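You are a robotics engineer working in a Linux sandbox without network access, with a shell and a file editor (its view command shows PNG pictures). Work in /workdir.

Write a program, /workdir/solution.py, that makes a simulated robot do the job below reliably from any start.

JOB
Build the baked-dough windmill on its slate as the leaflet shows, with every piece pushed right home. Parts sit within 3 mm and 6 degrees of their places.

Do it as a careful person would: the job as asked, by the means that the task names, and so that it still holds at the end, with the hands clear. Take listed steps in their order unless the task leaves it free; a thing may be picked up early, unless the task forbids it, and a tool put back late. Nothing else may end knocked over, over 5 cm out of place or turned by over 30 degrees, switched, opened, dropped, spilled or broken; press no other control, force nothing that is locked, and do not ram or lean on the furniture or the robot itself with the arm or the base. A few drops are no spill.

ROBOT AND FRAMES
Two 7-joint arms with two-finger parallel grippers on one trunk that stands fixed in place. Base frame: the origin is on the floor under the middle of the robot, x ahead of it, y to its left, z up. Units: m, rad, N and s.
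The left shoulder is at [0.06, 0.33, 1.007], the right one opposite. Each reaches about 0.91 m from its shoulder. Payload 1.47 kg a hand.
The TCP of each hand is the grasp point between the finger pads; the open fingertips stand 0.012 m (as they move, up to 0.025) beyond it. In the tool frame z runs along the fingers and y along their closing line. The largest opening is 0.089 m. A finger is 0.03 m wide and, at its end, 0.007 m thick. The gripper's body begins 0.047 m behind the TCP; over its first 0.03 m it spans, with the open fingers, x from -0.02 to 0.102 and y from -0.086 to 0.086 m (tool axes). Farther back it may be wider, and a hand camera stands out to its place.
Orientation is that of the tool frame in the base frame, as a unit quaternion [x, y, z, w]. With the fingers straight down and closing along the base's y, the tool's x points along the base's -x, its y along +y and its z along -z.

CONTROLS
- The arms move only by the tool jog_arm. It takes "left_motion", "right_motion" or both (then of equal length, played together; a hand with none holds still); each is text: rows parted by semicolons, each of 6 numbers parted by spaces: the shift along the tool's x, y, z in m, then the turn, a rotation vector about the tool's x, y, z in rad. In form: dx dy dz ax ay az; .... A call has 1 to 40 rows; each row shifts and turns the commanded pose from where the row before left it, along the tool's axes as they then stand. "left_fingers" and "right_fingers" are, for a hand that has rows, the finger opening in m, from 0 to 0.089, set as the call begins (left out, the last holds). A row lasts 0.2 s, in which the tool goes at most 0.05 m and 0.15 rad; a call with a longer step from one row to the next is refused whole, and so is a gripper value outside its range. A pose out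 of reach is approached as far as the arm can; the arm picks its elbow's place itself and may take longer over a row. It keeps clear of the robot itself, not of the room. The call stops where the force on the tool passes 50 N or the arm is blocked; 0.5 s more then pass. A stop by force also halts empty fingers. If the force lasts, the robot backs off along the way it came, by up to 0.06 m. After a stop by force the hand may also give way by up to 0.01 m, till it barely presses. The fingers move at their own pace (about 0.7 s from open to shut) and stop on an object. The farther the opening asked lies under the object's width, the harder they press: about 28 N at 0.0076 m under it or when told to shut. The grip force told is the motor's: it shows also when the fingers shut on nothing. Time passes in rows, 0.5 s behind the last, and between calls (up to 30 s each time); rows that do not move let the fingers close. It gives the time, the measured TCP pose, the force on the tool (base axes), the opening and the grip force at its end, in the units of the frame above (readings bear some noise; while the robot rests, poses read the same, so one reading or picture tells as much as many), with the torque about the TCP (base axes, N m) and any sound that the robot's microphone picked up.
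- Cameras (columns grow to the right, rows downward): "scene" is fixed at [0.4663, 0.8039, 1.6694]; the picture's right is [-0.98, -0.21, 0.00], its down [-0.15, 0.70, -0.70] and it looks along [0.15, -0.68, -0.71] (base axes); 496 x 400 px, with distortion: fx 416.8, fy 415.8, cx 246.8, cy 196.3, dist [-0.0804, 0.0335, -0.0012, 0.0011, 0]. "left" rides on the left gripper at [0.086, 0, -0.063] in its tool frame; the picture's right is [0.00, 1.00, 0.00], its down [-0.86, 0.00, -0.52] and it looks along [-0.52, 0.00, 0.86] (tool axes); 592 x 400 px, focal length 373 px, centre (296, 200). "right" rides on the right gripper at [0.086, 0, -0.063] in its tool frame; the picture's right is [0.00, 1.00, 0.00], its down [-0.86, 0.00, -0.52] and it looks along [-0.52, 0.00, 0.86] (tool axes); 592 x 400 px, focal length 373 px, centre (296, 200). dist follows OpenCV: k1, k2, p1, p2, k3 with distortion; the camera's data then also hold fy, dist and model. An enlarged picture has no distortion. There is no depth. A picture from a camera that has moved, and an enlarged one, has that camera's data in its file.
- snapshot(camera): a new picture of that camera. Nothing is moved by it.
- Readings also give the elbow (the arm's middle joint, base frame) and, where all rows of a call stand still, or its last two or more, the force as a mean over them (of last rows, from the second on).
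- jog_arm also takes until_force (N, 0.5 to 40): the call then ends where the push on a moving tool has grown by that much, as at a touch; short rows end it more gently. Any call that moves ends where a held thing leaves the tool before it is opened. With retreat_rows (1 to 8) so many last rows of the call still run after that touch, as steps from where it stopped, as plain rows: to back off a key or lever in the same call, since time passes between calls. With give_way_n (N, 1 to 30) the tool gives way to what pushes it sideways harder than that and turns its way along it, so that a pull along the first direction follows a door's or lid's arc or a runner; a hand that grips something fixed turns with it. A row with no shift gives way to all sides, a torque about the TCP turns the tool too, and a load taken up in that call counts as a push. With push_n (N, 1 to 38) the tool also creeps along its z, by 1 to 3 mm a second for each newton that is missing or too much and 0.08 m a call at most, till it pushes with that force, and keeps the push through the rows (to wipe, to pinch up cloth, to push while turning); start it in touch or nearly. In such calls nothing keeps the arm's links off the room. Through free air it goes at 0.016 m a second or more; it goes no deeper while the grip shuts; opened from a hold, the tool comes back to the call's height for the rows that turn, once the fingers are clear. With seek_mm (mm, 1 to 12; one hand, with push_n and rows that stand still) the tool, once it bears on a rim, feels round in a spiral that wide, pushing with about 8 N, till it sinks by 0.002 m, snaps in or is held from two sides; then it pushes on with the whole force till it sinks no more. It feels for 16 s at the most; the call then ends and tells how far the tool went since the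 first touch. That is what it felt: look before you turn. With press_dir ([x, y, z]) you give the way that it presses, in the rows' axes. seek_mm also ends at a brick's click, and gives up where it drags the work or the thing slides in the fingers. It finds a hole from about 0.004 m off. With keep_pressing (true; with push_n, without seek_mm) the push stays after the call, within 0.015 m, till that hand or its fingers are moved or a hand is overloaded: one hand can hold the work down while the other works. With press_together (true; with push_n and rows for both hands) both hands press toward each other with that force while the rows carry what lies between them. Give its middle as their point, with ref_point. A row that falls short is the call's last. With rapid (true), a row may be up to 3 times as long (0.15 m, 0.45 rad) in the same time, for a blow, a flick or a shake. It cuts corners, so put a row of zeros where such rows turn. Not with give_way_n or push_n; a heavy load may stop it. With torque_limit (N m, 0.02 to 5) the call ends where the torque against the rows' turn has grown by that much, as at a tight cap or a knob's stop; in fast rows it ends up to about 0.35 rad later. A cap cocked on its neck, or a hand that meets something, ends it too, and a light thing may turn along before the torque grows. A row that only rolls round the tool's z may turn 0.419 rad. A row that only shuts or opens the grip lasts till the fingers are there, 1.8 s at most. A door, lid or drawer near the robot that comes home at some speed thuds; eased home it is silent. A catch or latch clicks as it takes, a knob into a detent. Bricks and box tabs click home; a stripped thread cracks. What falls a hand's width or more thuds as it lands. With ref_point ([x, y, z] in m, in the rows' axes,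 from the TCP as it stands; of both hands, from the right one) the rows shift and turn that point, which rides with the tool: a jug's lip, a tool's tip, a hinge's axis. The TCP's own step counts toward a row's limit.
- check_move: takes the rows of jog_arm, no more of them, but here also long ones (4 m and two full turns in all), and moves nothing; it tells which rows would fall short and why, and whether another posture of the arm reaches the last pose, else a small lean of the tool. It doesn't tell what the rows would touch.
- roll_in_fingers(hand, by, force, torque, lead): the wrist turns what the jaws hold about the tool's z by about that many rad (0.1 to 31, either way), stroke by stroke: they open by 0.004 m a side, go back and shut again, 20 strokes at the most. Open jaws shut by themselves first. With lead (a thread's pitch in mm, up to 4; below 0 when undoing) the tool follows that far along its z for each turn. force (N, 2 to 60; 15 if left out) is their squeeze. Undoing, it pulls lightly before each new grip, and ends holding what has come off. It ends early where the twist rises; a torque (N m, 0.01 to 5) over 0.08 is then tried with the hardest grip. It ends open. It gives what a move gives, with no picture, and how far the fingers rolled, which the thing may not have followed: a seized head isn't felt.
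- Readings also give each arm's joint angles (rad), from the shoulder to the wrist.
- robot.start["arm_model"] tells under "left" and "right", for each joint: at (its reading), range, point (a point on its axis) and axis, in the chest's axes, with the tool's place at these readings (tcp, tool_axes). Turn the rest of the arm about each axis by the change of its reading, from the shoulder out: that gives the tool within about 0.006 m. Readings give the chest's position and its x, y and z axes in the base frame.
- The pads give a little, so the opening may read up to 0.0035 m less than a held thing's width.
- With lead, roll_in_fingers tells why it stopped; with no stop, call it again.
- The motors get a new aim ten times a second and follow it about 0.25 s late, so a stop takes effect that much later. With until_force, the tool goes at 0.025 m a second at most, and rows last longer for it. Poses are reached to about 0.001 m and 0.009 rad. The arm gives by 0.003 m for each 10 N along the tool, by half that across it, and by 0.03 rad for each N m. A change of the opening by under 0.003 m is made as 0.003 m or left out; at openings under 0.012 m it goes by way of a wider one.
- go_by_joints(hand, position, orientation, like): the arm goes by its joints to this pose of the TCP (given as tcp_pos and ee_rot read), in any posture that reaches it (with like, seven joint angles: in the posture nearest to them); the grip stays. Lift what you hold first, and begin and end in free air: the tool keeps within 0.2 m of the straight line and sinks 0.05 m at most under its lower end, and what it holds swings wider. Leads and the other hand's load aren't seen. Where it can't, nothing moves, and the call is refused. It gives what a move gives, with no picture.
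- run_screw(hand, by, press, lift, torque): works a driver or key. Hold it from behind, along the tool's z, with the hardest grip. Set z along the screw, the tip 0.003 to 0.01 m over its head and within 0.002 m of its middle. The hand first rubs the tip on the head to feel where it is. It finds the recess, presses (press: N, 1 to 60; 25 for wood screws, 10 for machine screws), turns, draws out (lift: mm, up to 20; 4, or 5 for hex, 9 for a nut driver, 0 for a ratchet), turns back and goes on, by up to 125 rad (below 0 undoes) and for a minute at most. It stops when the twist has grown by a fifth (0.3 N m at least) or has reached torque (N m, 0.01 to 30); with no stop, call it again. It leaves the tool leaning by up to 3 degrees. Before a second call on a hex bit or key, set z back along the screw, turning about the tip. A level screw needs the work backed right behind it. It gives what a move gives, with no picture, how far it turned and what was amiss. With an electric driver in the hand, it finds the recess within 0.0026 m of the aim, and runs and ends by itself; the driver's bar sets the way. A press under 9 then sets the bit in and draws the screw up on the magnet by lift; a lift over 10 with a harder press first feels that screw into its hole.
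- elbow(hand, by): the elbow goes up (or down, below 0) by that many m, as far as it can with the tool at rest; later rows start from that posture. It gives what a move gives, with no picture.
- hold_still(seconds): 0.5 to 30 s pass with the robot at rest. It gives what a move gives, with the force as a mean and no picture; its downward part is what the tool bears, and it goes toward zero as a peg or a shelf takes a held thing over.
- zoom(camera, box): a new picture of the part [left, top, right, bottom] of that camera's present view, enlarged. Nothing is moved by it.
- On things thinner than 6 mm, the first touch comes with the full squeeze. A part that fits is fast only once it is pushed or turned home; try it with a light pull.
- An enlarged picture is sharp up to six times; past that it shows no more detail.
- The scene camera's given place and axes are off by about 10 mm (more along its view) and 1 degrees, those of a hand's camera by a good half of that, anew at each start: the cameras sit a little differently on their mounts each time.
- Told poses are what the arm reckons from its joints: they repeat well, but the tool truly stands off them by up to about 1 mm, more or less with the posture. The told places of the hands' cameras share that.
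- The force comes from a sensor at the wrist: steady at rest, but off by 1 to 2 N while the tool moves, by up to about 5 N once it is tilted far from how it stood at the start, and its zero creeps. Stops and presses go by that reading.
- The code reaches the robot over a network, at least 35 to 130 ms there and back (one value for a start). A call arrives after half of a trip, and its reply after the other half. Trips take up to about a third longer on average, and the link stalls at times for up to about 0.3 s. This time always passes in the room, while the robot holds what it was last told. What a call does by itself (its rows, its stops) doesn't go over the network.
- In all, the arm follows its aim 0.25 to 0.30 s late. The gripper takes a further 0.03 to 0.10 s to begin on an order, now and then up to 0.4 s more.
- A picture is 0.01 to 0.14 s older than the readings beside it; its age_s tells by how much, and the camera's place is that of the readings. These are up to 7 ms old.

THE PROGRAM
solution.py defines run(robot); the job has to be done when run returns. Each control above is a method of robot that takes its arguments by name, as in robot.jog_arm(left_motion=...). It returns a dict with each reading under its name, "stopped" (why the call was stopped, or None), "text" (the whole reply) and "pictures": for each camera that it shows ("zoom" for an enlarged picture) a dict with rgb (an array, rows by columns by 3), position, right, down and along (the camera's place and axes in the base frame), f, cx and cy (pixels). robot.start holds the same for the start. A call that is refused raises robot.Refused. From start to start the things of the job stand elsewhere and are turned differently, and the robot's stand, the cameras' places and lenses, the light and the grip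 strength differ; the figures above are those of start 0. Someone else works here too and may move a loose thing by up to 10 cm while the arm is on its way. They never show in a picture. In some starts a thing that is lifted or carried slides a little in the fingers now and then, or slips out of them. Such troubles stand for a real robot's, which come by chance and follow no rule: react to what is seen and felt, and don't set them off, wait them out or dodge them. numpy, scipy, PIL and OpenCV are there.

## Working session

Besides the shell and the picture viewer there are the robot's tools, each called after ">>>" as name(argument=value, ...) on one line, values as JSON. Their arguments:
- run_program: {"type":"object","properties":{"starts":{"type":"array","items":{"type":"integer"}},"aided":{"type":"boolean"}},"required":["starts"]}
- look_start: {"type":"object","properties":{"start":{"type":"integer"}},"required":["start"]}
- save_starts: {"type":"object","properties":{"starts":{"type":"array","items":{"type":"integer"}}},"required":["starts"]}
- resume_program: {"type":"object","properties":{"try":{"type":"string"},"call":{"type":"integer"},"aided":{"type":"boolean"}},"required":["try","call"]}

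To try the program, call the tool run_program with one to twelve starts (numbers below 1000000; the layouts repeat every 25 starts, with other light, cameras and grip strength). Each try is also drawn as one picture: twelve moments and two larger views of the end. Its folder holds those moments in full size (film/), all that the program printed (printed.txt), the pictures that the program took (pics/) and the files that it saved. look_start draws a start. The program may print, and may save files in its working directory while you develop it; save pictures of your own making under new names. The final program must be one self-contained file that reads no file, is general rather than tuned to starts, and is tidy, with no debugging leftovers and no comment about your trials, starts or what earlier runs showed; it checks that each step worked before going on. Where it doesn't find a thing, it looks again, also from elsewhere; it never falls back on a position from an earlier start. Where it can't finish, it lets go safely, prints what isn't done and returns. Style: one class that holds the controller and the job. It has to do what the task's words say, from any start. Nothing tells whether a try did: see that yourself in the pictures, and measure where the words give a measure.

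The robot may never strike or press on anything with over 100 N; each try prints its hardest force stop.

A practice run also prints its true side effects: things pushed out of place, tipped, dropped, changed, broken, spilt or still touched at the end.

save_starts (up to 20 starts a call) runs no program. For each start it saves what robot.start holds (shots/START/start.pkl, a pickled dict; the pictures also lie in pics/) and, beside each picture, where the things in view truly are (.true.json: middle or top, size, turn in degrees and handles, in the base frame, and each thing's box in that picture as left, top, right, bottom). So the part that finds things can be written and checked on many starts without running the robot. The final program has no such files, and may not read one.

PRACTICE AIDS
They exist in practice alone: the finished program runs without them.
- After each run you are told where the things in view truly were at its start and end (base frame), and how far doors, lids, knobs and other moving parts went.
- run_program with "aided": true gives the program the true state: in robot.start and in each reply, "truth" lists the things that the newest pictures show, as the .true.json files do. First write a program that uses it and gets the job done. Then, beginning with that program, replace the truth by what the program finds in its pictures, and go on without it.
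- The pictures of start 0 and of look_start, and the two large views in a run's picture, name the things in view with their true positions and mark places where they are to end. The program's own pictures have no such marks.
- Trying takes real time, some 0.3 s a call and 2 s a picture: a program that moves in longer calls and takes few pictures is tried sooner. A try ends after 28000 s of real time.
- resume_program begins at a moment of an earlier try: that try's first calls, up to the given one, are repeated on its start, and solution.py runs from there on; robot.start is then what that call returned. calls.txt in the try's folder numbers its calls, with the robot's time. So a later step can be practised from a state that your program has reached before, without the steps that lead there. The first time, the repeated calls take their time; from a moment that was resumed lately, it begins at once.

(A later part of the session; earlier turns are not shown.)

>>> run_program(starts=[1,100,105,103,110,120], aided=true)

```text
start 1: the program ran to its end; ended at 1255 s after 517 calls; force stops 0; side effects: none; picture: runs/022_start1/film.png
truly, at the start (base frame, m): windmill base middle [0.61, 0.02, 0.763], turned -90.0 degrees; door wall middle [0.422, 0.365, 0.787], turned -90.0 degrees; two-window wall middle [0.474, 0.365, 0.787], turned -90.0 degrees; one-window wall middle [0.526, 0.365, 0.787], turned -90.0 degrees; picket fence middle [0.474, 0.255, 0.778], turned -90.0 degrees; little flour sack middle [0.479, 0.139, 0.773], turned -146.0 degrees; one-window wall middle [0.578, 0.365, 0.787], turned -90.0 degrees; picket fence middle [0.526, 0.255, 0.778], turned -90.0 degrees; little flour sack middle [0.455, 0.069, 0.773], turned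 118.0 degrees; doorstep middle [0.39, 0.434, 0.763], turned -173.0 degrees; wheat sheaf middle [0.578, 0.228, 0.792], turned -90.0 degrees; gallery deck middle [0.55, -0.2, 0.765], turned -90.0 degrees; large tower storey middle [0.542, -0.336, 0.772], turned 89.0 degrees; medium tower storey middle [0.425, -0.345, 0.772], turned -120.0 degrees; small tower storey middle [0.425, -0.252, 0.772], turned -90.0 degrees; dark windmill roof middle [0.443, -0.155, 0.776], turned -177.0 degrees
truly, at the end (base frame, m): windmill base middle [0.61, 0.02, 0.763], turned -90.0 degrees; door wall middle [0.599, 0.02, 0.795], turned 90.0 degrees; two-window wall middle [0.672, 0.02, 0.795], turned 90.0 degrees; one-window wall middle [0.636, -0.016, 0.795], turned 180.0 degrees; picket fence middle [0.54, -0.052, 0.786], turned -89.0 degrees; little flour sack middle [0.609, -0.07, 0.785], turned -144.0 degrees; one-window wall middle [0.635, 0.056, 0.795], turned -179.0 degrees; little flour sack middle [0.669, -0.07, 0.785], turned 128.0 degrees; doorstep middle [0.583, 0.02, 0.776], turned -90.0 degrees; gallery deck middle [0.637, 0.021, 0.831], turned -90.0 degrees; large tower storey middle [0.638, 0.02, 0.854], turned 90.0 degrees; medium tower storey middle [0.638, 0.02, 0.884], turned 180.0 degrees; small tower storey middle [0.639, 0.02, 0.914], turned 180.0 degrees; dark windmill roof middle [0.666, 0.02, 0.948], turned -90.0 degrees; finial middle [0.64, 0.021, 0.976], turned 10.0 degrees; square axle middle [0.42, -0.009, 0.761], turned 65.0 degrees
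Trying again: the axle or its seat does not look as it should.
Trying again: the axle or its seat does not look as it should.
Trying again: the axle or its seat does not look as it should.
Trying again: the axle or its seat does not look as it should.
Stopped: the axle could not be mounted. Not mounted: axle, dark sail, light sail, hub cap.

start 100: the program ran to its end; ended at 266 s after 97 calls; force stops 0; side effects: none; picture: runs/022_start100/film.png
truly, at the start (base frame, m): windmill base middle [0.76, -0.08, 0.763], turned -90.0 degrees; door wall middle [0.572, 0.265, 0.787], turned -90.0 degrees; two-window wall middle [0.624, 0.265, 0.787], turned -90.0 degrees; one-window wall middle [0.676, 0.265, 0.787], turned -90.0 degrees; picket fence middle [0.624, 0.155, 0.778], turned -90.0 degrees; little flour sack middle [0.582, 0.057, 0.773], turned -37.0 degrees; one-window wall middle [0.728, 0.265, 0.787], turned -90.0 degrees; picket fence middle [0.676, 0.155, 0.778], turned -90.0 degrees; little flour sack middle [0.633, -0.028, 0.773], turned 170.0 degrees; doorstep middle [0.521, 0.366, 0.75], turned -7.0 degrees; wheat sheaf middle [0.728, 0.128, 0.792], turned -90.0 degrees; gallery deck middle [0.7, -0.3, 0.765], turned -90.0 degrees; large tower storey middle [0.72, -0.435, 0.772], turned -90.0 degrees; medium tower storey middle [0.605, -0.445, 0.772], turned -90.0 degrees; small tower storey middle [0.575, -0.352, 0.772], turned -90.0 degrees; dark windmill roof middle [0.575, -0.239, 0.776], turned 0.0 degrees
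truly, at the end (base frame, m): windmill base middle [0.76, -0.08, 0.763], turned -90.0 degrees; door wall middle [0.572, 0.265, 0.787], turned -90.0 degrees; two-window wall middle [0.821, -0.08, 0.795], turned 90.0 degrees; one-window wall middle [0.676, 0.265, 0.787], turned -90.0 degrees; picket fence middle [0.624, 0.155, 0.778], turned -90.0 degrees; little flour sack middle [0.582, 0.057, 0.773], turned -37.0 degrees; one-window wall middle [0.728, 0.265, 0.787], turned -90.0 degrees; picket fence middle [0.676, 0.155, 0.778], turned -90.0 degrees; little flour sack middle [0.633, -0.028, 0.773], turned 170.0 degrees; doorstep middle [0.521, 0.366, 0.75], turned -7.0 degrees; wheat sheaf middle [0.728, 0.128, 0.792], turned -90.0 degrees; gallery deck middle [0.7, -0.3, 0.765], turned -90.0 degrees; large tower storey middle [0.72, -0.435, 0.772], turned -90.0 degrees; medium tower storey middle [0.605, -0.445, 0.772], turned -90.0 degrees; small tower storey middle [0.575, -0.352, 0.772], turned -90.0 degrees; dark windmill roof middle [0.575, -0.239, 0.776], turned 0.0 degrees
Trying again: no hold takes the door wall to its seat.
Trying again: no hold takes the door wall to its seat.
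Trying again: no hold takes the door wall to its seat.
Trying again: no hold takes the door wall to its seat.
Stopped: the door wall could not be mounted. Not mounted: door wall, one-window wall, one-window wall, flour sack, flour sack, doorstep, wheat sheaf, picket fence, picket fence, gallery deck, large storey, medium storey, small storey, roof, finial, axle, dark sail, light sail, hub cap.

start 105: the program ran to its end; ended at 1423 s after 577 calls; force stops 0; side effects: wm axle on the floor; wm dark on the floor; wm light on the floor; picture: runs/022_start105/film.png
truly, at the start (base frame, m): windmill base middle [0.66, -0.03, 0.763], turned -90.0 degrees; door wall middle [0.472, 0.315, 0.787], turned -90.0 degrees; two-window wall middle [0.524, 0.315, 0.787], turned -90.0 degrees; one-window wall middle [0.576, 0.315, 0.787], turned -90.0 degrees; picket fence middle [0.524, 0.205, 0.778], turned -90.0 degrees; little flour sack middle [0.505, 0.122, 0.773], turned -57.0 degrees; one-window wall middle [0.628, 0.315, 0.787], turned -90.0 degrees; picket fence middle [0.576, 0.205, 0.778], turned -90.0 degrees; little flour sack middle [0.52, 0.014, 0.773], turned -78.0 degrees; doorstep middle [0.437, 0.426, 0.75], turned -7.0 degrees; wheat sheaf middle [0.628, 0.178, 0.792], turned -90.0 degrees; gallery deck middle [0.612, -0.275, 0.765], turned -91.0 degrees; large tower storey middle [0.566, -0.413, 0.772], turned 111.0 degrees; medium tower storey middle [0.453, -0.389, 0.772], turned -96.0 degrees; small tower storey middle [0.46, -0.293, 0.772], turned 20.0 degrees; dark windmill roof middle [0.462, -0.188, 0.776], turned 175.0 degrees
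truly, at the end (base frame, m): windmill base middle [0.66, -0.03, 0.763], turned -90.0 degrees; door wall middle [0.649, -0.03, 0.795], turned 90.0 degrees; one-window wall middle [0.685, -0.066, 0.795], turned 180.0 degrees; picket fence middle [0.59, -0.102, 0.786], turned -90.0 degrees; little flour sack middle [0.659, -0.119, 0.785], turned -93.0 degrees; picket fence middle [0.591, 0.042, 0.786], turned -91.0 degrees; little flour sack middle [0.719, -0.12, 0.785], turned -59.0 degrees; doorstep middle [0.633, -0.03, 0.776], turned -90.0 degrees; wheat sheaf middle [0.628, 0.178, 0.792], turned -90.0 degrees; gallery deck middle [0.686, -0.03, 0.831], turned -180.0 degrees; large tower storey middle [0.687, -0.03, 0.854], turned 0.0 degrees; medium tower storey middle [0.687, -0.029, 0.884], turned -180.0 degrees; small tower storey middle [0.687, -0.029, 0.914], turned -90.0 degrees; dark windmill roof middle [0.796, -0.125, 0.766], turned 10.0 degrees; hub ring middle [0.498, 0.0, 0.757], turned -142.0 degrees; slotted drying block middle [0.55, 0.26, 0.759], turned -90.0 degrees
Trying again: the wheat sheaf does not show where it was.
Trying again: the wheat sheaf does not show where it was.
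Trying again: the wheat sheaf does not show where it was.
Trying again: the wheat sheaf does not show where it was.
SKIPPED wheat sheaf
Trying again: the hub cap or its seat does not look as it should.
Trying again: it found no way there; nothing moved.
Trying again: the hub cap or its seat does not look as it should.
Trying again: the hub cap or its seat does not look as it should.
Stopped: the hub cap could not be mounted. Not mounted: light sail, hub cap.

start 103: the program ran to its end; ended at 1989 s after 747 calls; force stops 0; side effects: none; picture: runs/022_start103/film.png
truly, at the start (base frame, m): windmill base middle [0.76, 0.02, 0.763], turned -90.0 degrees; door wall middle [0.572, 0.365, 0.787], turned -90.0 degrees; two-window wall middle [0.624, 0.365, 0.787], turned -90.0 degrees; one-window wall middle [0.676, 0.365, 0.787], turned -90.0 degrees; picket fence middle [0.624, 0.255, 0.778], turned -90.0 degrees; little flour sack middle [0.555, 0.172, 0.773], turned -117.0 degrees; one-window wall middle [0.728, 0.365, 0.787], turned -90.0 degrees; picket fence middle [0.676, 0.255, 0.778], turned -90.0 degrees; little flour sack middle [0.631, 0.069, 0.773], turned -18.0 degrees; doorstep middle [0.57, 0.255, 0.768], turned -90.0 degrees; wheat sheaf middle [0.728, 0.228, 0.792], turned -90.0 degrees; gallery deck middle [0.7, -0.2, 0.765], turned -90.0 degrees; large tower storey middle [0.72, -0.335, 0.772], turned -90.0 degrees; medium tower storey middle [0.59, -0.338, 0.772], turned -16.0 degrees; small tower storey middle [0.575, -0.252, 0.772], turned -90.0 degrees; dark windmill roof middle [0.575, -0.139, 0.776], turned 0.0 degrees
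truly, at the end (base frame, m): windmill base middle [0.76, 0.02, 0.763], turned -90.0 degrees; door wall middle [0.749, 0.02, 0.795], turned -90.0 degrees; picket fence middle [0.69, -0.052, 0.786], turned 90.0 degrees; little flour sack middle [0.758, -0.069, 0.785], turned -121.0 degrees; picket fence middle [0.69, 0.092, 0.786], turned -89.0 degrees; little flour sack middle [0.817, -0.069, 0.785], turned 67.0 degrees; doorstep middle [0.551, 0.092, 0.763], turned -180.0 degrees; wheat sheaf middle [0.728, 0.228, 0.792], turned -90.0 degrees; gallery deck middle [0.786, 0.022, 0.831], turned 180.0 degrees; large tower storey middle [0.786, 0.022, 0.854], turned 0.0 degrees; medium tower storey middle [0.786, 0.023, 0.884], turned -90.0 degrees; small tower storey middle [0.786, 0.023, 0.914], turned -180.0 degrees; dark windmill roof middle [0.922, 0.081, 0.762], turned -175.0 degrees; finial middle [1.162, 0.087, 0.748], turned 70.0 degrees; square axle middle [0.8, -0.298, 0.793], turned -127.0 degrees; dark sail cross-arm middle [0.794, -0.294, 0.803], turned -37.0 degrees
Trying again: the doorstep does not sit right.
Trying again: the doorstep does not show where it was.
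SKIPPED doorstep
Trying again: the wheat sheaf does not show where it was.
Trying again: the wheat sheaf does not show where it was.
Trying again: the wheat sheaf does not show where it was.
Trying again: the wheat sheaf does not show where it was.
SKIPPED wheat sheaf
Trying again: the small storey slipped out.
Trying again: the small storey slipped out.
Trying again: the dark sail slipped out.
Trying again: the light sail does not show where it was.
Trying again: the hub cap or its seat does not look as it should.
Trying again: the hub cap or its seat does not look as it should.
Trying again: the hub cap or its seat does not look as it should.
Trying again: the hub cap or its seat does not look as it should.
Stopped: the hub cap could not be mounted. Not mounted: dark sail, light sail, hub cap.

start 110: the program ran to its end; ended at 1588 s after 616 calls; force stops 0; side effects: wm axle on the floor; wm dark on the floor; wm light on the floor; picture: runs/022_start110/film.png
truly, at the start (base frame, m): windmill base middle [0.71, 0.07, 0.763], turned -90.0 degrees; door wall middle [0.522, 0.415, 0.787], turned -90.0 degrees; two-window wall middle [0.574, 0.415, 0.787], turned -90.0 degrees; one-window wall middle [0.626, 0.415, 0.787], turned -90.0 degrees; picket fence middle [0.574, 0.305, 0.778], turned -90.0 degrees; little flour sack middle [0.568, 0.172, 0.773], turned -43.0 degrees; one-window wall middle [0.678, 0.415, 0.787], turned -90.0 degrees; picket fence middle [0.626, 0.305, 0.778], turned -90.0 degrees; little flour sack middle [0.508, 0.15, 0.773], turned 167.0 degrees; doorstep middle [0.465, 0.27, 0.75], turned -89.0 degrees; wheat sheaf middle [0.678, 0.278, 0.792], turned -90.0 degrees; gallery deck middle [0.65, -0.15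, 0.765], turned -90.0 degrees; large tower storey middle [0.601, -0.308, 0.772], turned -96.0 degrees; medium tower storey middle [0.497, -0.309, 0.772], turned 60.0 degrees; small tower storey middle [0.525, -0.202, 0.772], turned -90.0 degrees; dark windmill roof middle [0.525, -0.089, 0.776], turned 0.0 degrees
truly, at the end (base frame, m): windmill base middle [0.71, 0.07, 0.763], turned -90.0 degrees; door wall middle [0.699, 0.071, 0.795], turned 90.0 degrees; one-window wall middle [0.736, 0.029, 0.796], turned 0.0 degrees; picket fence middle [0.641, -0.001, 0.786], turned -90.0 degrees; little flour sack middle [0.769, -0.02, 0.785], turned -63.0 degrees; picket fence middle [0.64, 0.142, 0.786], turned -90.0 degrees; little flour sack middle [0.709, -0.019, 0.785], turned 142.0 degrees; doorstep middle [0.683, 0.071, 0.776], turned -90.0 degrees; wheat sheaf middle [0.678, 0.278, 0.792], turned -90.0 degrees; gallery deck middle [0.736, 0.059, 0.832], turned -90.0 degrees; large tower storey middle [0.737, 0.058, 0.855], turned 0.0 degrees; medium tower storey middle [0.737, 0.057, 0.885], turned -180.0 degrees; small tower storey middle [0.738, 0.056, 0.915], turned -1.0 degrees; dark windmill roof middle [0.953, 0.149, 0.764], turned 99.0 degrees; square axle middle [0.236, 0.781, 0.048], turned 66.0 degrees; dark sail cross-arm middle [0.237, 0.779, 0.015], turned 156.0 degrees
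Trying again: the wheat sheaf does not show where it was.
Trying again: the wheat sheaf does not show where it was.
Trying again: the wheat sheaf does not show where it was.
Trying again: the wheat sheaf does not show where it was.
SKIPPED wheat sheaf
Trying again: the medium storey is not between the fingers.
Trying again: the hub cap or its seat does not look as it should.
Trying again: the hub cap or its seat does not look as it should.
Trying again: the hub cap or its seat does not look as it should.
Trying again: the hub cap or its seat does not look as it should.
Stopped: the hub cap could not be mounted. Not mounted: light sail, hub cap.

start 120: the program ran to its end; ended at 2215 s after 996 calls; force stops 0; side effects: none; picture: runs/022_start120/film.png
truly, at the start (base frame, m): windmill base middle [0.61, 0.12, 0.763], turned -90.0 degrees; door wall middle [0.422, 0.465, 0.787], turned -90.0 degrees; two-window wall middle [0.474, 0.465, 0.787], turned -90.0 degrees; one-window wall middle [0.526, 0.465, 0.787], turned -90.0 degrees; picket fence middle [0.474, 0.355, 0.778], turned -90.0 degrees; little flour sack middle [0.458, 0.098, 0.773], turned -79.0 degrees; one-window wall middle [0.578, 0.465, 0.787], turned -90.0 degrees; picket fence middle [0.526, 0.355, 0.778], turned -90.0 degrees; little flour sack middle [0.45, 0.259, 0.773], turned -113.0 degrees; doorstep middle [0.359, 0.228, 0.757], turned 161.0 degrees; wheat sheaf middle [0.578, 0.328, 0.792], turned -90.0 degrees; gallery deck middle [0.567, -0.118, 0.765], turned 87.0 degrees; large tower storey middle [0.57, -0.235, 0.772], turned -90.0 degrees; medium tower storey middle [0.455, -0.245, 0.772], turned -90.0 degrees; small tower storey middle [0.413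, -0.164, 0.772], turned -72.0 degrees; dark windmill roof middle [0.425, -0.039, 0.776], turned 0.0 degrees
truly, at the end (base frame, m): windmill base middle [0.61, 0.12, 0.763], turned -90.0 degrees; two-window wall middle [0.599, 0.12, 0.795], turned 91.0 degrees; little flour sack middle [0.401, 0.141, 0.773], turned 141.0 degrees; one-window wall middle [0.635, 0.083, 0.795], turned -180.0 degrees; picket fence middle [0.728, 0.048, 0.762], turned -89.0 degrees; little flour sack middle [0.476, -0.005, 0.767], turned -81.0 degrees; doorstep middle [0.359, 0.228, 0.757], turned 161.0 degrees; wheat sheaf middle [0.473, 0.097, 0.766], turned -57.0 degrees; gallery deck middle [0.636, 0.119, 0.831], turned 90.0 degrees; large tower storey middle [0.637, 0.119, 0.854], turned -180.0 degrees; medium tower storey middle [0.638, 0.12, 0.884], turned 0.0 degrees; small tower storey middle [0.638, 0.12, 0.914], turned 0.0 degrees; dark windmill roof middle [0.613, 0.119, 0.948], turned 90.0 degrees; finial middle [0.639, 0.119, 0.976], turned 127.0 degrees; square axle middle [0.409, 0.051, 0.761], turned 94.0 degrees; dark sail cross-arm middle [0.672, 0.41, 0.757], turned -90.0 degrees
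Trying again: the two-window wall or its seat does not look as it should.
Trying again: the two-window wall or its seat does not look as it should.
Trying again: the two-window wall or its seat does not look as it should.
Trying again: the flour sack does not go in.
Trying again: the flour sack does not go in.
Trying again: the flour sack does not go in.
Trying again: the flour sack does not go in.
SKIPPED flour sack
Trying again: the flour sack does not go in.
Trying again: the flour sack does not show where it was.
Trying again: the flour sack is not between the fingers.
SKIPPED flour sack
Trying again: no hold takes the doorstep to its seat.
Trying again: no hold takes the doorstep to its seat.
Trying again: no hold takes the doorstep to its seat.
Trying again: no hold takes the doorstep to its seat.
SKIPPED doorstep
Trying again: the wheat sheaf does not go in.
Trying again: the wheat sheaf does not go in.
Trying again: the wheat sheaf does not sit right.
Trying again: the wheat sheaf does not go in.
SKIPPED wheat sheaf
Trying again: the picket fence does not sit right.
Trying again: the picket fence is not to be seen.
Trying again: the picket fence is not to be seen.
Trying again: the picket fence is not to be seen.
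SKIPPED picket fence
Trying again: no hold takes the axle to its seat.
Trying again: no hold takes the axle to its seat.
Trying again: no hold takes the axle to its seat.
Trying again: no hold takes the axle to its seat.
Stopped: the axle could not be mounted. Not mounted: large storey, medium storey, small storey, roof, finial, axle, dark sail, light sail, hub cap.
```

```bash
cd /workdir
sed -n '/MOUNT axle/,$p' runs/022_start105/log.txt | cut -c1-260 | grep -v TEXT | head -90
```

```text
 391  1009s  ==== MOUNT axle real 2726
 391  1009s   route axle right final 3.18 w 18 z src [-0.0, -0.01, -1.0] dst [-0.0, 1.0, 0.0] [0.5s]
 396  1029s    spot axle 0.77 moved [0.6 0.4]  [0.0s]
 398  1034s    free  [497.6 -89.2 783.5] F [0.3, 1.1, 0.3] M [-0.15, 0.03, 0.0]
 401  1039s   picked None o 0.0172 F 10.7 [0.3s]
 404  1056s    watch ['right', 'left'] [ 0.2 -0.5 -0.8] [0.5s]
 406  1056s     reg2 mill 0.57 [ 2.1 -0.9  1.4][ 0.1  0.5 -0.1] | axle 0.73 [ 3.1  0.3 -1.6][ 1.1 -0.1  0. ]  | roof 0.66 [ 0.3  0.3 -0.5][ 0.  -0.2  1.2] err [-2.9  1.3 -1.7] y-88.8/-90 t0.2/0
 406  1056s     reg2 mill 0.57 [ 2.  -0.9  1.5][ 0.   0.5 -0.1] | axle 0.73 [ 0.3 -0.1 -0.2][-0.3  0.2 -0. ]  | roof 0.66 [ 0.3  0.2 -0.6][ 0.  -0.2  1.1] err [-2.9  1.3 -1.7] y-88.9/-90 t0.2/0
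 406  1056s     reg2 mill 0.58 [ 2.2 -0.8  1.5][-0.   0.6 -0.2] | axle 0.73 [ 2.1 -0.  -1.5][-1.1  5.6  0.4]  | roof 0.65 [ 0.3  0.  -0.5][-0.  -0.2  0.5] err [-2.8  1.1 -1.7] y-89.5/-90 t0.2/0
 406  1056s    short [-1.3 -0.7 64.9] [ 0.1 -0.   1. ] F [0.4, 0.5, 0.1] [1.1s]
 409  1058s     reg2 mill 0.57 [ 2.3 -0.7  1.6][-0.1  0.4 -0.1] | axle 0.71 [-0.3  0.1 -0.1][ 0.5  0.2 -0. ]  | roof 0.64 [-0.   0.6 -0.3][ 0.  -0.2  1.2] err [-3.2  1.7 -1.5] y-88.7/-90 t0.2/0
 409  1058s    short [ 0.6 -0.8 47.4] [-0.2  0.2  0.8] F [0.3, 0.6, 0.1] [0.5s]
 412  1060s     reg2 mill 0.55 [ 2.6 -1.   1.1][0.1 0.4 0. ] | axle 0.72 [-0.2 -0.1 -0.3][0.4 0.2 0. ]  | roof 0.65 [ 0.1  0.5 -0.4][ 0.  -0.2  1.2] err [-3.1  1.5 -1.6] y-88.8/-90 t0.2/0
 412  1060s    short [ 0.1  1.3 47.9] [ 0.2  0.1 -0.1] F [0.4, 0.6, 0.1] [0.4s]
 415  1062s     reg2 mill 0.56 [ 1.9 -1.   1.8][-0.   0.5 -0. ] | axle 0.72 [ 0.1  0.1 -0.4][0.4 0.2 0. ]  | roof 0.64 [-0.1  0.6 -0.1][ 0.  -0.1  0.9] err [-3.3  1.7 -1.3] y-89.1/-90 t0.1/0
 415  1062s    short [ 0.7 -0.8 48.4] [ 0.2  0.1 -0.3] F [0.0, 0.4, 0.0] [0.5s]
 417  1066s    free  [602.8 -53.9 944.1] F [0.3, 0.6, 0.0] M [0.0, 0.03, 0.03]
 419  1066s     reg2 mill 0.55 [ 2.6 -1.3  1.2][0.2 0.5 0.3] | axle 0.71 [-0.1 -0.1 -0.2][ 0.5  0.3 -0.1]  | roof 0.65 [ 0.   0.3 -0.4][ 0.  -0.1  0.4] err [-3.1  1.3 -1.5] y-89.6/-90 t0.1/0
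 419  1066s    short [-0.3  0.8 37.4] [ 0.3 -0.1  0.5] F [0.3, 0.6, 0.0] [0.5s]
 420  1069s    free  [621.9 -53.5 943.6] F [0.1, 0.4, 0.4] M [-0.03, 0.02, -0.03]
 422  1069s     reg2 mill 0.49 [ 2.8 -0.8  0.7][0.2 0.5 0.1] | axle 0.68 [-0.3  0.1  0.3][ 0.2  0.3 -0.2]  | roof 0.63 [ 0.4 -0.5 -0.5][-0.  -0.1  0.4] err [-2.8  0.5 -1.7] y-89.6/-90 t0.1/0
 422  1069s    short [-1.   1.2 18.7] [0.3 0.  0.3] F [0.1, 0.4, 0.4] [0.5s]
 423  1073s    free  [640.2 -53.6 943.7] F [0.0, 0.3, 0.3] M [-0.03, 0.04, -0.03]
 425  1073s     reg2 mill 0.56 [ 2.8 -1.6  1.8][0.1 0.6 0.1] | axle 0.72 [-0.2  0.1 -0.7][ 0.2  0.5 -0.2]  | roof 0.69 [-0.2  0.3 -0.1][0. 0. 0.] err [-3.4  1.3 -1.3] y-89.9/-90 t0.0/0
 425  1073s    short [ 0.5 -0.1 -0.1] [0.4 0.3 0.1] F [0.0, 0.3, 0.3] [0.5s]
 425  1073s    let go axle [0.0, 0.3, 0.3] None [653.8 -31.3 944.6]
 429  1077s     reg2 mill 0.53 [ 2.1 -2.   1.2][ 0.3  0.5 -0.5] | axle 0.75 [-0.2 -0.  -0.1][-1.  -1.3  0. ] 
 429  1077s    VERIFIED axle
 429  1077s  ==== MOUNT dark sail real 2842
 429  1077s   route dark sail left final 2.43 w 32 z src [-0.01, -0.0, -1.0] dst [1.0, 0.0, -0.0] [0.8s]
 434  1105s    spot dark sail 0.69 moved [0.5 0.4]  [0.0s]
 436  1110s    free  [721.7 260.1 780.1] F [0.0, 0.4, 0.1] M [-0.05, -0.01, -0.03]
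 439  1115s   picked None o 0.0307 F 6.4 [0.3s]
 441  1128s    watch ['left', 'right'] [-0.4  0.5 -0.8] [0.4s]
 443  1128s     reg2 mill 0.64 [ 2.8 -0.4  1.8][-0.1  0.5  0.1] | dark sail 0.51 [ 0.5 -0.1 -0.4][-0.5 -0.2  0.2]  | axle 0.84 [-1.  -0.4 -0.2][ 0.9 -0.9 -0.1] err [-3.   0.6 -1.2] y-90.1/180 t90.9/90
 443  1128s     reg2 mill 0.64 [ 2.8 -0.7  2. ][-0.1  0.6  0.2] | dark sail 0.42 [-0.2 -0.6 -0.4][ 0.7 -0.3 -0.6]  | axle 0.80 [-1.2 -0.1 -0.5][ 0.6 -0.8 -0. ] err [-3.2  0.9 -1.5] y-90.0/180 t90.8/90
 443  1128s     reg2 mill 0.64 [ 2.6 -0.4  1.7][-0.1  0.4  0. ] | dark sail 0.38 [ 4.5 -1.8  1.2][-1.7  0.7  1. ]  | axle 0.66 [-1.7 -0.4 -3.1][ 1.4 -0.9 -0.3] err [-3.7  0.6 -4.1] y-90.3/180 t90.9/90
 443  1128s    short [-0.4 -1.6 62.9] [-0.1  0.2 -0.3] F [0.3, 0.5, -0.4] [1.2s]
 446  1131s     reg2 mill 0.69 [ 3.2 -0.3  1.8][-0.1  0.5 -0.1] | dark sail 0.52 [ 0.7 -0.2  0. ][-0.6  0.1  0.3]  | axle 0.89 [-1.1 -1.4 -0.1][ 0.8 -1.2 -0.5] 
 446  1131s    short [-0.8  0.5 47.9] [ 0.3 -0.3 -0.1] F [0.1, 0.5, -0.3] [0.4s]
 449  1133s     reg2 mill 0.68 [ 3.1 -0.1  1.8][-0.1  0.6 -0.1] | dark sail 0.52 [ 0.2  0.  -0.1][-0.5  0.1  0.2]  | axle 0.86 [-1.1 -1.2 -0.2][ 0.5 -0.9 -0.4] 
 449  1133s    short [ 0.2  0.4 48.2] [-0.2  0.1  0.1] F [0.2, 0.5, -0.3] [0.5s]
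 451  1137s    free  [582.  -31.7 943.4] F [0.1, 0.6, -0.3] M [0.04, -0.04, -0.09]
 453  1137s     reg2 mill 0.65 [ 2.9 -0.1  1.6][-0.   0.4  0. ] | dark sail 0.48 [-0.3 -0.1  0.3][-0.6 -0.   0.1]  | axle 0.85 [-0.5  0.5 -0.2][ 0.5 -0.6  0.3] 
 453  1137s    short [ 1.1 -0.3 36.7] [-0.5  0.   0.3] F [0.1, 0.6, -0.3] [0.5s]
 454  1141s    free  [601.  -31.6 944.5] F [0.2, 0.4, -0.5] M [0.03, -0.06, -0.08]
 456  1141s     reg2 mill 0.62 [ 2.9 -0.4  1.6][ 0.2  0.3 -0. ] | dark sail 0.50 [-0.  -0.4  0.3][-0.6 -0.7  0.1]  | axle 0.72 [-0.2  0.1  0.3][0.4 0.3 1.1] 
 456  1141s    short [ 0.4  0.2 17.9] [-0.6  0.7  0.4] F [0.2, 0.4, -0.5] [0.6s]
 457  1144s    free  [619.4 -31.7 944.8] F [0.0, 0.4, -0.5] M [0.04, -0.04, -0.08]
 459  1144s     reg2 mill 0.66 [ 3.2 -0.9  1.6][0.2 0.4 0.3] | dark sail 0.50 [-0.1 -0.2  0.2][-0.4 -0.5  0.3]  | axle 0.59 [-1.   0.4  0.8][ 0.2  0.  -0.2] 
 459  1144s    short [ 0.9  0.4 -0.9] [0.3 0.3 0.2] F [0.0, 0.4, -0.5] [0.5s]
 459  1144s    let go dark sail [0.0, 0.4, -0.5] None [643.2 -31.5 945.4]
 463  1149s     reg2 mill 0.66 [ 2.9 -1.   1. ][0.3 0.1 0.2] | dark sail 0.53 [-0.1 -0.4  0.2][-0.2 -0.6  0.1] 
 463  1149s    VERIFIED dark sail
 463  1149s  ==== MOUNT light sail real 2988
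 463  1149s   route light sail right final 3.38 w 32 z src [0.12, -0.23, -0.97] dst [0.97, -0.13, -0.22] [1.5s]
 467  1166s    spot light sail 0.73 moved [0.3 0.3]  [0.0s]
 469  1171s    free  [ 726.4 -324.8  782.2] F [-0.4, 0.8, 0.4] M [-0.1, -0.06, -0.01]
 472  1176s   picked None o 0.0304 F 7.7 [0.3s]
 475  1200s    watch ['right', 'left'] [ 0.1 -1.  -0.2] [0.5s]
 477  1200s     reg2 mill 0.57 [ 3.3 -1.3  0.8][0.1 0.1 0.2] | light sail 0.45 [ 0.5 -1.3 -0.7][-0.5  0.3 -0.8]  | axle 0.76 [ 0.3 -0.4  0.4][-1.6 -0.9 -1.2] err [-2.7  0.6 -0.6] y-91.2/-180 t90.9/90
 477  1200s     reg2 mill 0.57 [ 3.2 -1.4  0.8][0.1 0.  0.3] | light sail 0.47 [-3.7  0.4  0. ][ 0.2  0.3 -1.7]  | axle 0.76 [ 0.1 -0.3  0.4][-1.6 -0.8 -1.3] err [-2.9  0.6 -0.6] y-91.3/-180 t90.8/90
 477  1200s     reg2 mill 0.57 [ 3.3 -1.4  0.9][0.  0.1 0.3] | light sail 0.45 [5.7 2.  1.4][0.1 0.2 1.3]  | axle 0.76 [ 0.1 -0.3  0.4][-1.6 -0.8 -1.3] err [-2.9  0.7 -0.6] y-91.3/-180 t90.8/90
 477  1200s    short [-1.1 -0.9 55.7] [0.4 0.6 0.8] F [0.1, 0.6, 0.1] [1.3s]
 480  1203s     reg2 mill 0.55 [ 3.5 -1.6  0.9][0.  0.1 0.3] | light sail 0.47 [ 0.7 -1.4 -0.3][ 0.  -0.1 -0.6]  | axle 0.72 [0.2 2.  0.8][-1.9 -2.1  5.1] 
 480  1203s    short [ 1.7  3.6 37.1] [-0.5 -0.5 -0.1] F [-0.3, 0.7, 0.0] [0.5s]
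 483  1205s     reg2 mill 0.54 [ 3.3 -1.6  0.9][0.1 0.2 0.3] | light sail 0.47 [ 0.9 -1.2 -0.6][-0.1  0.1 -0.5]  | axle 0.73 [0.1 0.1 0.7][-2.  -1.4 -0.2] 
 483  1205s    short [-0.2 -3.8 38.1] [-0.  -0.3  0.3] F [-0.2, 1.0, 0.1] [0.6s]
 486  1206s     reg2 mill 0.55 [ 3.4 -1.6  1. ][0.  0.1 0.3] | light sail 0.48 [ 0.7 -1.2 -0.7][-0.1  0.  -0.6]  | axle 0.77 [0.1 0.  0.6][-1.9 -1.2 -0.7] 
 486  1206s    short [ 0.2 -0.2 38.1] [0.1 0.2 0. ] F [0.1, 0.6, 0.0] [0.6s]
 488  1211s    free  [580.  -32.5 939. ] F [-0.2, 0.8, 0.1] M [0.02, 0.08, -0.1]
 490  1211s     reg2 mill 0.52 [ 3.1 -0.8  1. ][ 0.   0.2 -0.2] | light sail 0.49 [ 0.7 -0.9 -1.1][-0.3 -0.1 -0.5]  | axle 0.76 [0.2 0.3 0.6][-1.9 -1.  -0.4] 
 490  1211s    short [ 0.1  0.2 26.7] [ 0.7 -0.  -0.5] F [-0.2, 0.8, 0.1] [0.6s]
 491  1214s    free  [593.5 -33.4 939. ] F [-0.2, 1.0, 0.2] M [0.02, 0.09, -0.11]
 493  1214s     reg2 mill 0.50 [ 3.1 -1.5  0.7][0.1 0.1 0.5] | light sail 0.47 [ 0.5 -1.1 -0.8][-0.2  0.1 -0.5]  | axle 0.72 [ 0.2 -0.1  0.5][-1.8 -0.8 -0.8] 
 493  1214s    short [ 0.3 -0.1 12.8] [-0.2 -0.1  0.2] F [-0.2, 1.0, 0.2] [0.6s]
 494  1217s    free  [607.2 -32.7 939.6] F [-0.8, 0.7, 0.1] M [0.03, 0.05, -0.06]
 496  1217s     reg2 mill 0.51 [ 3.7 -0.6  1.6][ 0.1  0.5 -0.1] | light sail 0.51 [ 0.6 -1.  -1.2][-0.3 -0.2 -0.5]  | axle 0.77 [ 0.3 -0.1  0.3][-1.8 -0.1 -0.2] 
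 496  1217s    short [0.1 0.3 0.3] [ 0.7 -0.4 -0.4] F [-0.8, 0.7, 0.1] [0.6s]
 496  1217s    let go light sail [-0.8, 0.7, 0.1] None [635.4 -29.5 944.4]
 500  1221s     reg2 mill 0.56 [ 4.2 -0.9  0.4][-0.  -0.2 -0.3] | light sail 0.55 [-0.7  0.1 -0.2][ 0.  -0.9  1. ] 
 500  1221s    VERIFIED light sail
 500  1221s  ==== MOUNT hub cap real 3140
 500  1221s   route hub cap left final 2.79 w 26 z src [0.0, -0.0, -1.0] dst [1.0, 0.0, -0.0] [2.6s]
 505  1244s    spot hub cap 0.62 moved [0.5 0.3]  [0.0s]
 507  1249s    free  [463.1 -15.8 779.6] F [0.0, 0.6, 0.1] M [-0.07, -0.01, -0.02]
 510  1254s   picked None o 0.0257 F 11.0 [0.3s]
 513  1271s    watch ['left', 'right'] [-0.   0.9 -0.4] [0.6s]
 515  1271s     reg2 mill 0.47 [ 4.1 -0.7  1.5][ 0.2  0.2 -0.1] | hub cap 0.69 [-2.6  0.1  2.6][-0.   0.7 -0.6]  | axle 0.65 [ 0.9 -0.6  1.6][ 0.1 -1.4 -0.8] err [-2.1  0.4  0.6] y-90.8/-180 t91.4/90
 515  1271s     reg2 mill 0.48 [ 4.2 -0.6  1.5][ 0.2  0.1 -0.3] | hub cap 0.68 [-3.2 -0.1  2.9][-2.3  1.5 -0.5]  | axle 0.64 [ 0.7 -0.6  1.2][ 0.2 -1.  -0.7] err [-2.3  0.4  0.2] y-90.6/-180 t91.0/90
```

```bash
cd /workdir && sed -n '/MOUNT hub cap/,$p' runs/022_start105/log.txt | cut -c1-200 | grep -v TEXT | sed -n '8,32p'; echo; sed -n '/MOUNT hub cap/,$p' runs/022_start110/log.txt | cut -c1-200 | grep -v TEXT | sed -n '1,26p'
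```

```text
 515  1271s     reg2 mill 0.48 [ 4.2 -0.6  1.5][ 0.2  0.1 -0.3] | hub cap 0.68 [-3.2 -0.1  2.9][-2.3  1.5 -0.5]  | axle 0.64 [ 0.7 -0.6  1.2][ 0.2 -1.  -0.7] err [-2.3  0.4  0.2] y-90.6/-180 t91.0/90
 515  1271s    short [ 1.3  1.8 42. ] [-0.5  0.3  0.9] F [0.4, 0.5, -0.1] [1.0s]
 518  1274s     reg2 mill 0.46 [ 4.7 -0.7  1.3][ 0.3 -0.4 -0.2] | hub cap 0.60 [ 0.5 -0.1 -0.3][-0.1  0.6 -0.5]  | axle 0.74 [ 0.3 -0.3  0.5][ 0.3 -0.2 -0.5] 
 518  1274s    short [ 0.1  0.2 27.5] [-1.2  0.3  0.5] F [0.1, 0.3, -0.2] [0.5s]
 521  1276s     reg2 mill 0.46 [ 4.6 -0.8  1.6][ 0.3 -0.3 -0.2] | hub cap 0.59 [-0.1 -0.  -0.3][-0.3  0.7 -0.5]  | axle 0.74 [ 0.3 -0.4  0.7][ 0.4 -0.3 -0.5] 
 521  1276s    short [ 0.1  0.  28.6] [0.1 0.  0. ] F [0.2, 0.5, 0.0] [0.6s]
 523  1280s    free  [582.9 -29.6 941.9] F [0.2, 0.4, -0.2] M [0.04, -0.03, -0.08]
 525  1280s     reg2 mill 0.44 [ 4.4 -0.6  1.6][ 0.3 -0.3 -0.5] | hub cap 0.51 [ 0.3 -0.1 -0.7][-0.2  0.6  0. ]  | axle 0.71 [-0.5  0.7  0.2][0.9 0.4 1.6] 
 525  1280s    short [-0.4  0.2 16.1] [ 0.3  0.2 -0.5] F [0.2, 0.4, -0.2] [0.6s]
 526  1283s    free  [591.5 -29.7 941.8] F [0.2, 0.4, 0.1] M [0.04, -0.05, -0.07]
 528  1283s     reg2 mill 0.44 [ 4.3 -0.6  1.2][ 0.2 -0.3 -0.3] | hub cap 0.51 [ 0.7 -0.2 -1.1][-0.4  1.1  0.1]  | axle 0.56 [-0.1  0.8  0.1][0.5 0.  0.6] 
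 528  1283s    short [0.5 0.3 8.2] [-0.6  0.4 -0.8] F [0.2, 0.4, 0.1] [0.6s]
 529  1285s    free  [600.5 -29.9 941.8] F [-0.4, 0.4, 0.3] M [0.03, -0.04, -0.09]
 531  1285s     reg2 mill 0.44 [ 4.5 -0.4  0.5][ 0.2 -0.7 -0.6] | hub cap 0.00 [-0. -0.  0.][-0.  0.  0.]  | axle 0.49 [-0.1  0.4  0.5][ 1.1 -0.7  0.7] 
 531  1285s    !! sight the hub cap or its seat does not look as it should
 531  1285s   !! insert the hub cap or its seat does not look as it should
 531  1285s   put_away hub cap
 534  1294s      REFUSED go_by_joints it found no way there; nothing moved
 534  1294s      put_away hub cap
 538  1310s        STOP  [ 502.6 -131.5  780.7] F [0.0, 0.4, 0.1] M [-0.05, 0.0, -0.03]
 538  1310s        let go hub cap [0.0, 0.4, 0.1] by force [ 500.6 -129.4  755.2]
 540  1313s      route hub cap left final 3.08 w 26 z src [-0.0, -0.0, -1.0] dst [1.0, 0.0, -0.0] [3.5s]
 542  1318s       spot hub cap 0.61 moved [4.1 1.4]  [0.0s]
 544  1323s       free  [ 497.9 -122.2  780.5] F [0.2, 0.4, 0.3] M [-0.05, 0.03, -0.03]
 547  1328s      picked None o 0.0251 F 11.7 [0.1s]

 524  1318s  ==== MOUNT hub cap real 3293
 524  1318s   route hub cap left final 3.09 w 26 z src [0.0, 0.0, -1.0] dst [1.0, -0.0, -0.0] [3.5s]
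 529  1343s    spot hub cap 0.63 moved [0.4 0.4]  [0.0s]
 531  1348s    free  [517.5  81.2 781.1] F [-0.8, 0.1, -0.4] M [-0.02, -0.12, 0.0]
 534  1353s   picked None o 0.0256 F 11.9 [0.3s]
 536  1367s    watch ['left', 'right'] [-0.2  0.8 -0.5] [0.6s]
 538  1367s     reg2 mill 0.48 [ 3.5 -2.3  0.5][-0.  -0.2 -0.3] | hub cap 0.61 [-1.   0.3  0.9][-1.2  0.7 -0.8]  | axle 0.67 [0.9 0.6 0.9][ 0.9 -0.6  0.4] 
 538  1367s     reg2 mill 0.48 [ 3.5 -2.3  0.6][-0.  -0.2 -0.3] | hub cap 0.60 [-0.6 -0.2  1. ][-0.8 -3.5 -1. ]  | axle 0.67 [0.9 0.6 0.8][ 0.8 -0.6  0.4] 
 538  1367s    short [-3.8 -0.4 42.1] [-1.9  0.5  0.8] F [-0.7, -0.7, -0.8] [1.0s]
 541  1370s     reg2 mill 0.46 [ 3.4 -2.4  0.6][ 0.  -0.2 -0.1] | hub cap 0.57 [-0.8  0.2  0.8][-0.8  1.  -0.8]  | axle 0.70 [0.7 1.3 0.5][ 0.8 -0.   1.5] 
 541  1370s    short [-0.9 -0.3 28.4] [ 0.1 -0.6  0.1] F [-0.6, -0.4, -1.0] [0.6s]
 544  1372s     reg2 mill 0.47 [ 3.6 -2.6  0.6][ 0.  -0.3 -0. ] | hub cap 0.58 [-0.6  0.   0.6][-0.9  1.  -0.9]  | axle 0.71 [0.7 1.1 0.4][1.  0.3 1.3] 
 544  1372s    short [ 0.7  0.3 27.9] [-0.1  0.   0.2] F [-0.7, -0.5, -1.2] [0.6s]
 546  1377s    free  [632.   74.  950.9] F [-2.1, -0.3, -1.0] M [-0.02, -0.18, 0.04]
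 548  1377s     reg2 mill 0.41 [ 6.  -3.   1.3][-0.2  0.  -0. ] | hub cap 0.53 [-0.5 -0.1  0.4][-0.7  0.6 -0.4]  | axle 0.77 [-0.1  0.4  0.9][ 0.1 -0.4  0.9] 
 548  1377s    short [ 0.4 -0.3 18.6] [ 0.9  0.  -0.8] F [-2.1, -0.3, -1.0] [0.6s]
 549  1380s    free  [640.9  74.7 951.2] F [-0.8, -0.7, -1.1] M [-0.02, -0.13, 0.09]
 551  1380s     reg2 mill 0.40 [ 4.2 -1.6  0.9][-0.7 -0.1 -0.7] | hub cap 0.49 [-0.3  0.2  0.3][-0.1 -0.2  0.1]  | axle 0.34 [-2.4  1.7 -0.5][ 0.3 -0.9 -1. ] 
 551  1380s    short [3.5 1.4 5.7] [ 1.6  0.8 -1.9] F [-0.8, -0.7, -1.1] [0.7s]
 552  1383s    free  [649.4  76.1 950.7] F [-1.6, -0.6, -0.6] M [-0.02, -0.14, 0.02]
 554  1383s     reg2 mill 0.28 [ 2.3 -0.2  1.9][ 0.1 -0.1 -0.8] | hub cap 0.33 [ 0.1  0.5 -1.1][-0.3  3.9 -0.1]  | axle 0.35 [-0.2  1.4  1.2][-0.4 -1.3  2.1] 
 554  1383s    !! sight the hub cap or its seat does not look as it should
 554  1383s   !! insert the hub cap or its seat does not look as it should
 554  1383s   put_away hub cap
 560  1409s     STOP  [ 562.7 -112.9  784.4] F [-0.2, -0.3, -0.5] M [0.04, -0.03, -0.01]
 560  1409s     let go hub cap [-0.2, -0.3, -0.5] by force [ 570.1 -120.1  759.9]
```

```bash
cd /workdir && python dev/g1.py runs/022_start110/s0544_reg.pkl runs/022_start110/s0554_reg.pkl runs/022_start105/s0531_reg.pkl >/dev/null && python -c "
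import cv2; im=cv2.imread('dev/v.png'); cv2.imwrite('dev/v.png',cv2.resize(im,None,fx=.7,fy=.7,interpolation=cv2.INTER_AREA))"
```

```text
(no output)
```

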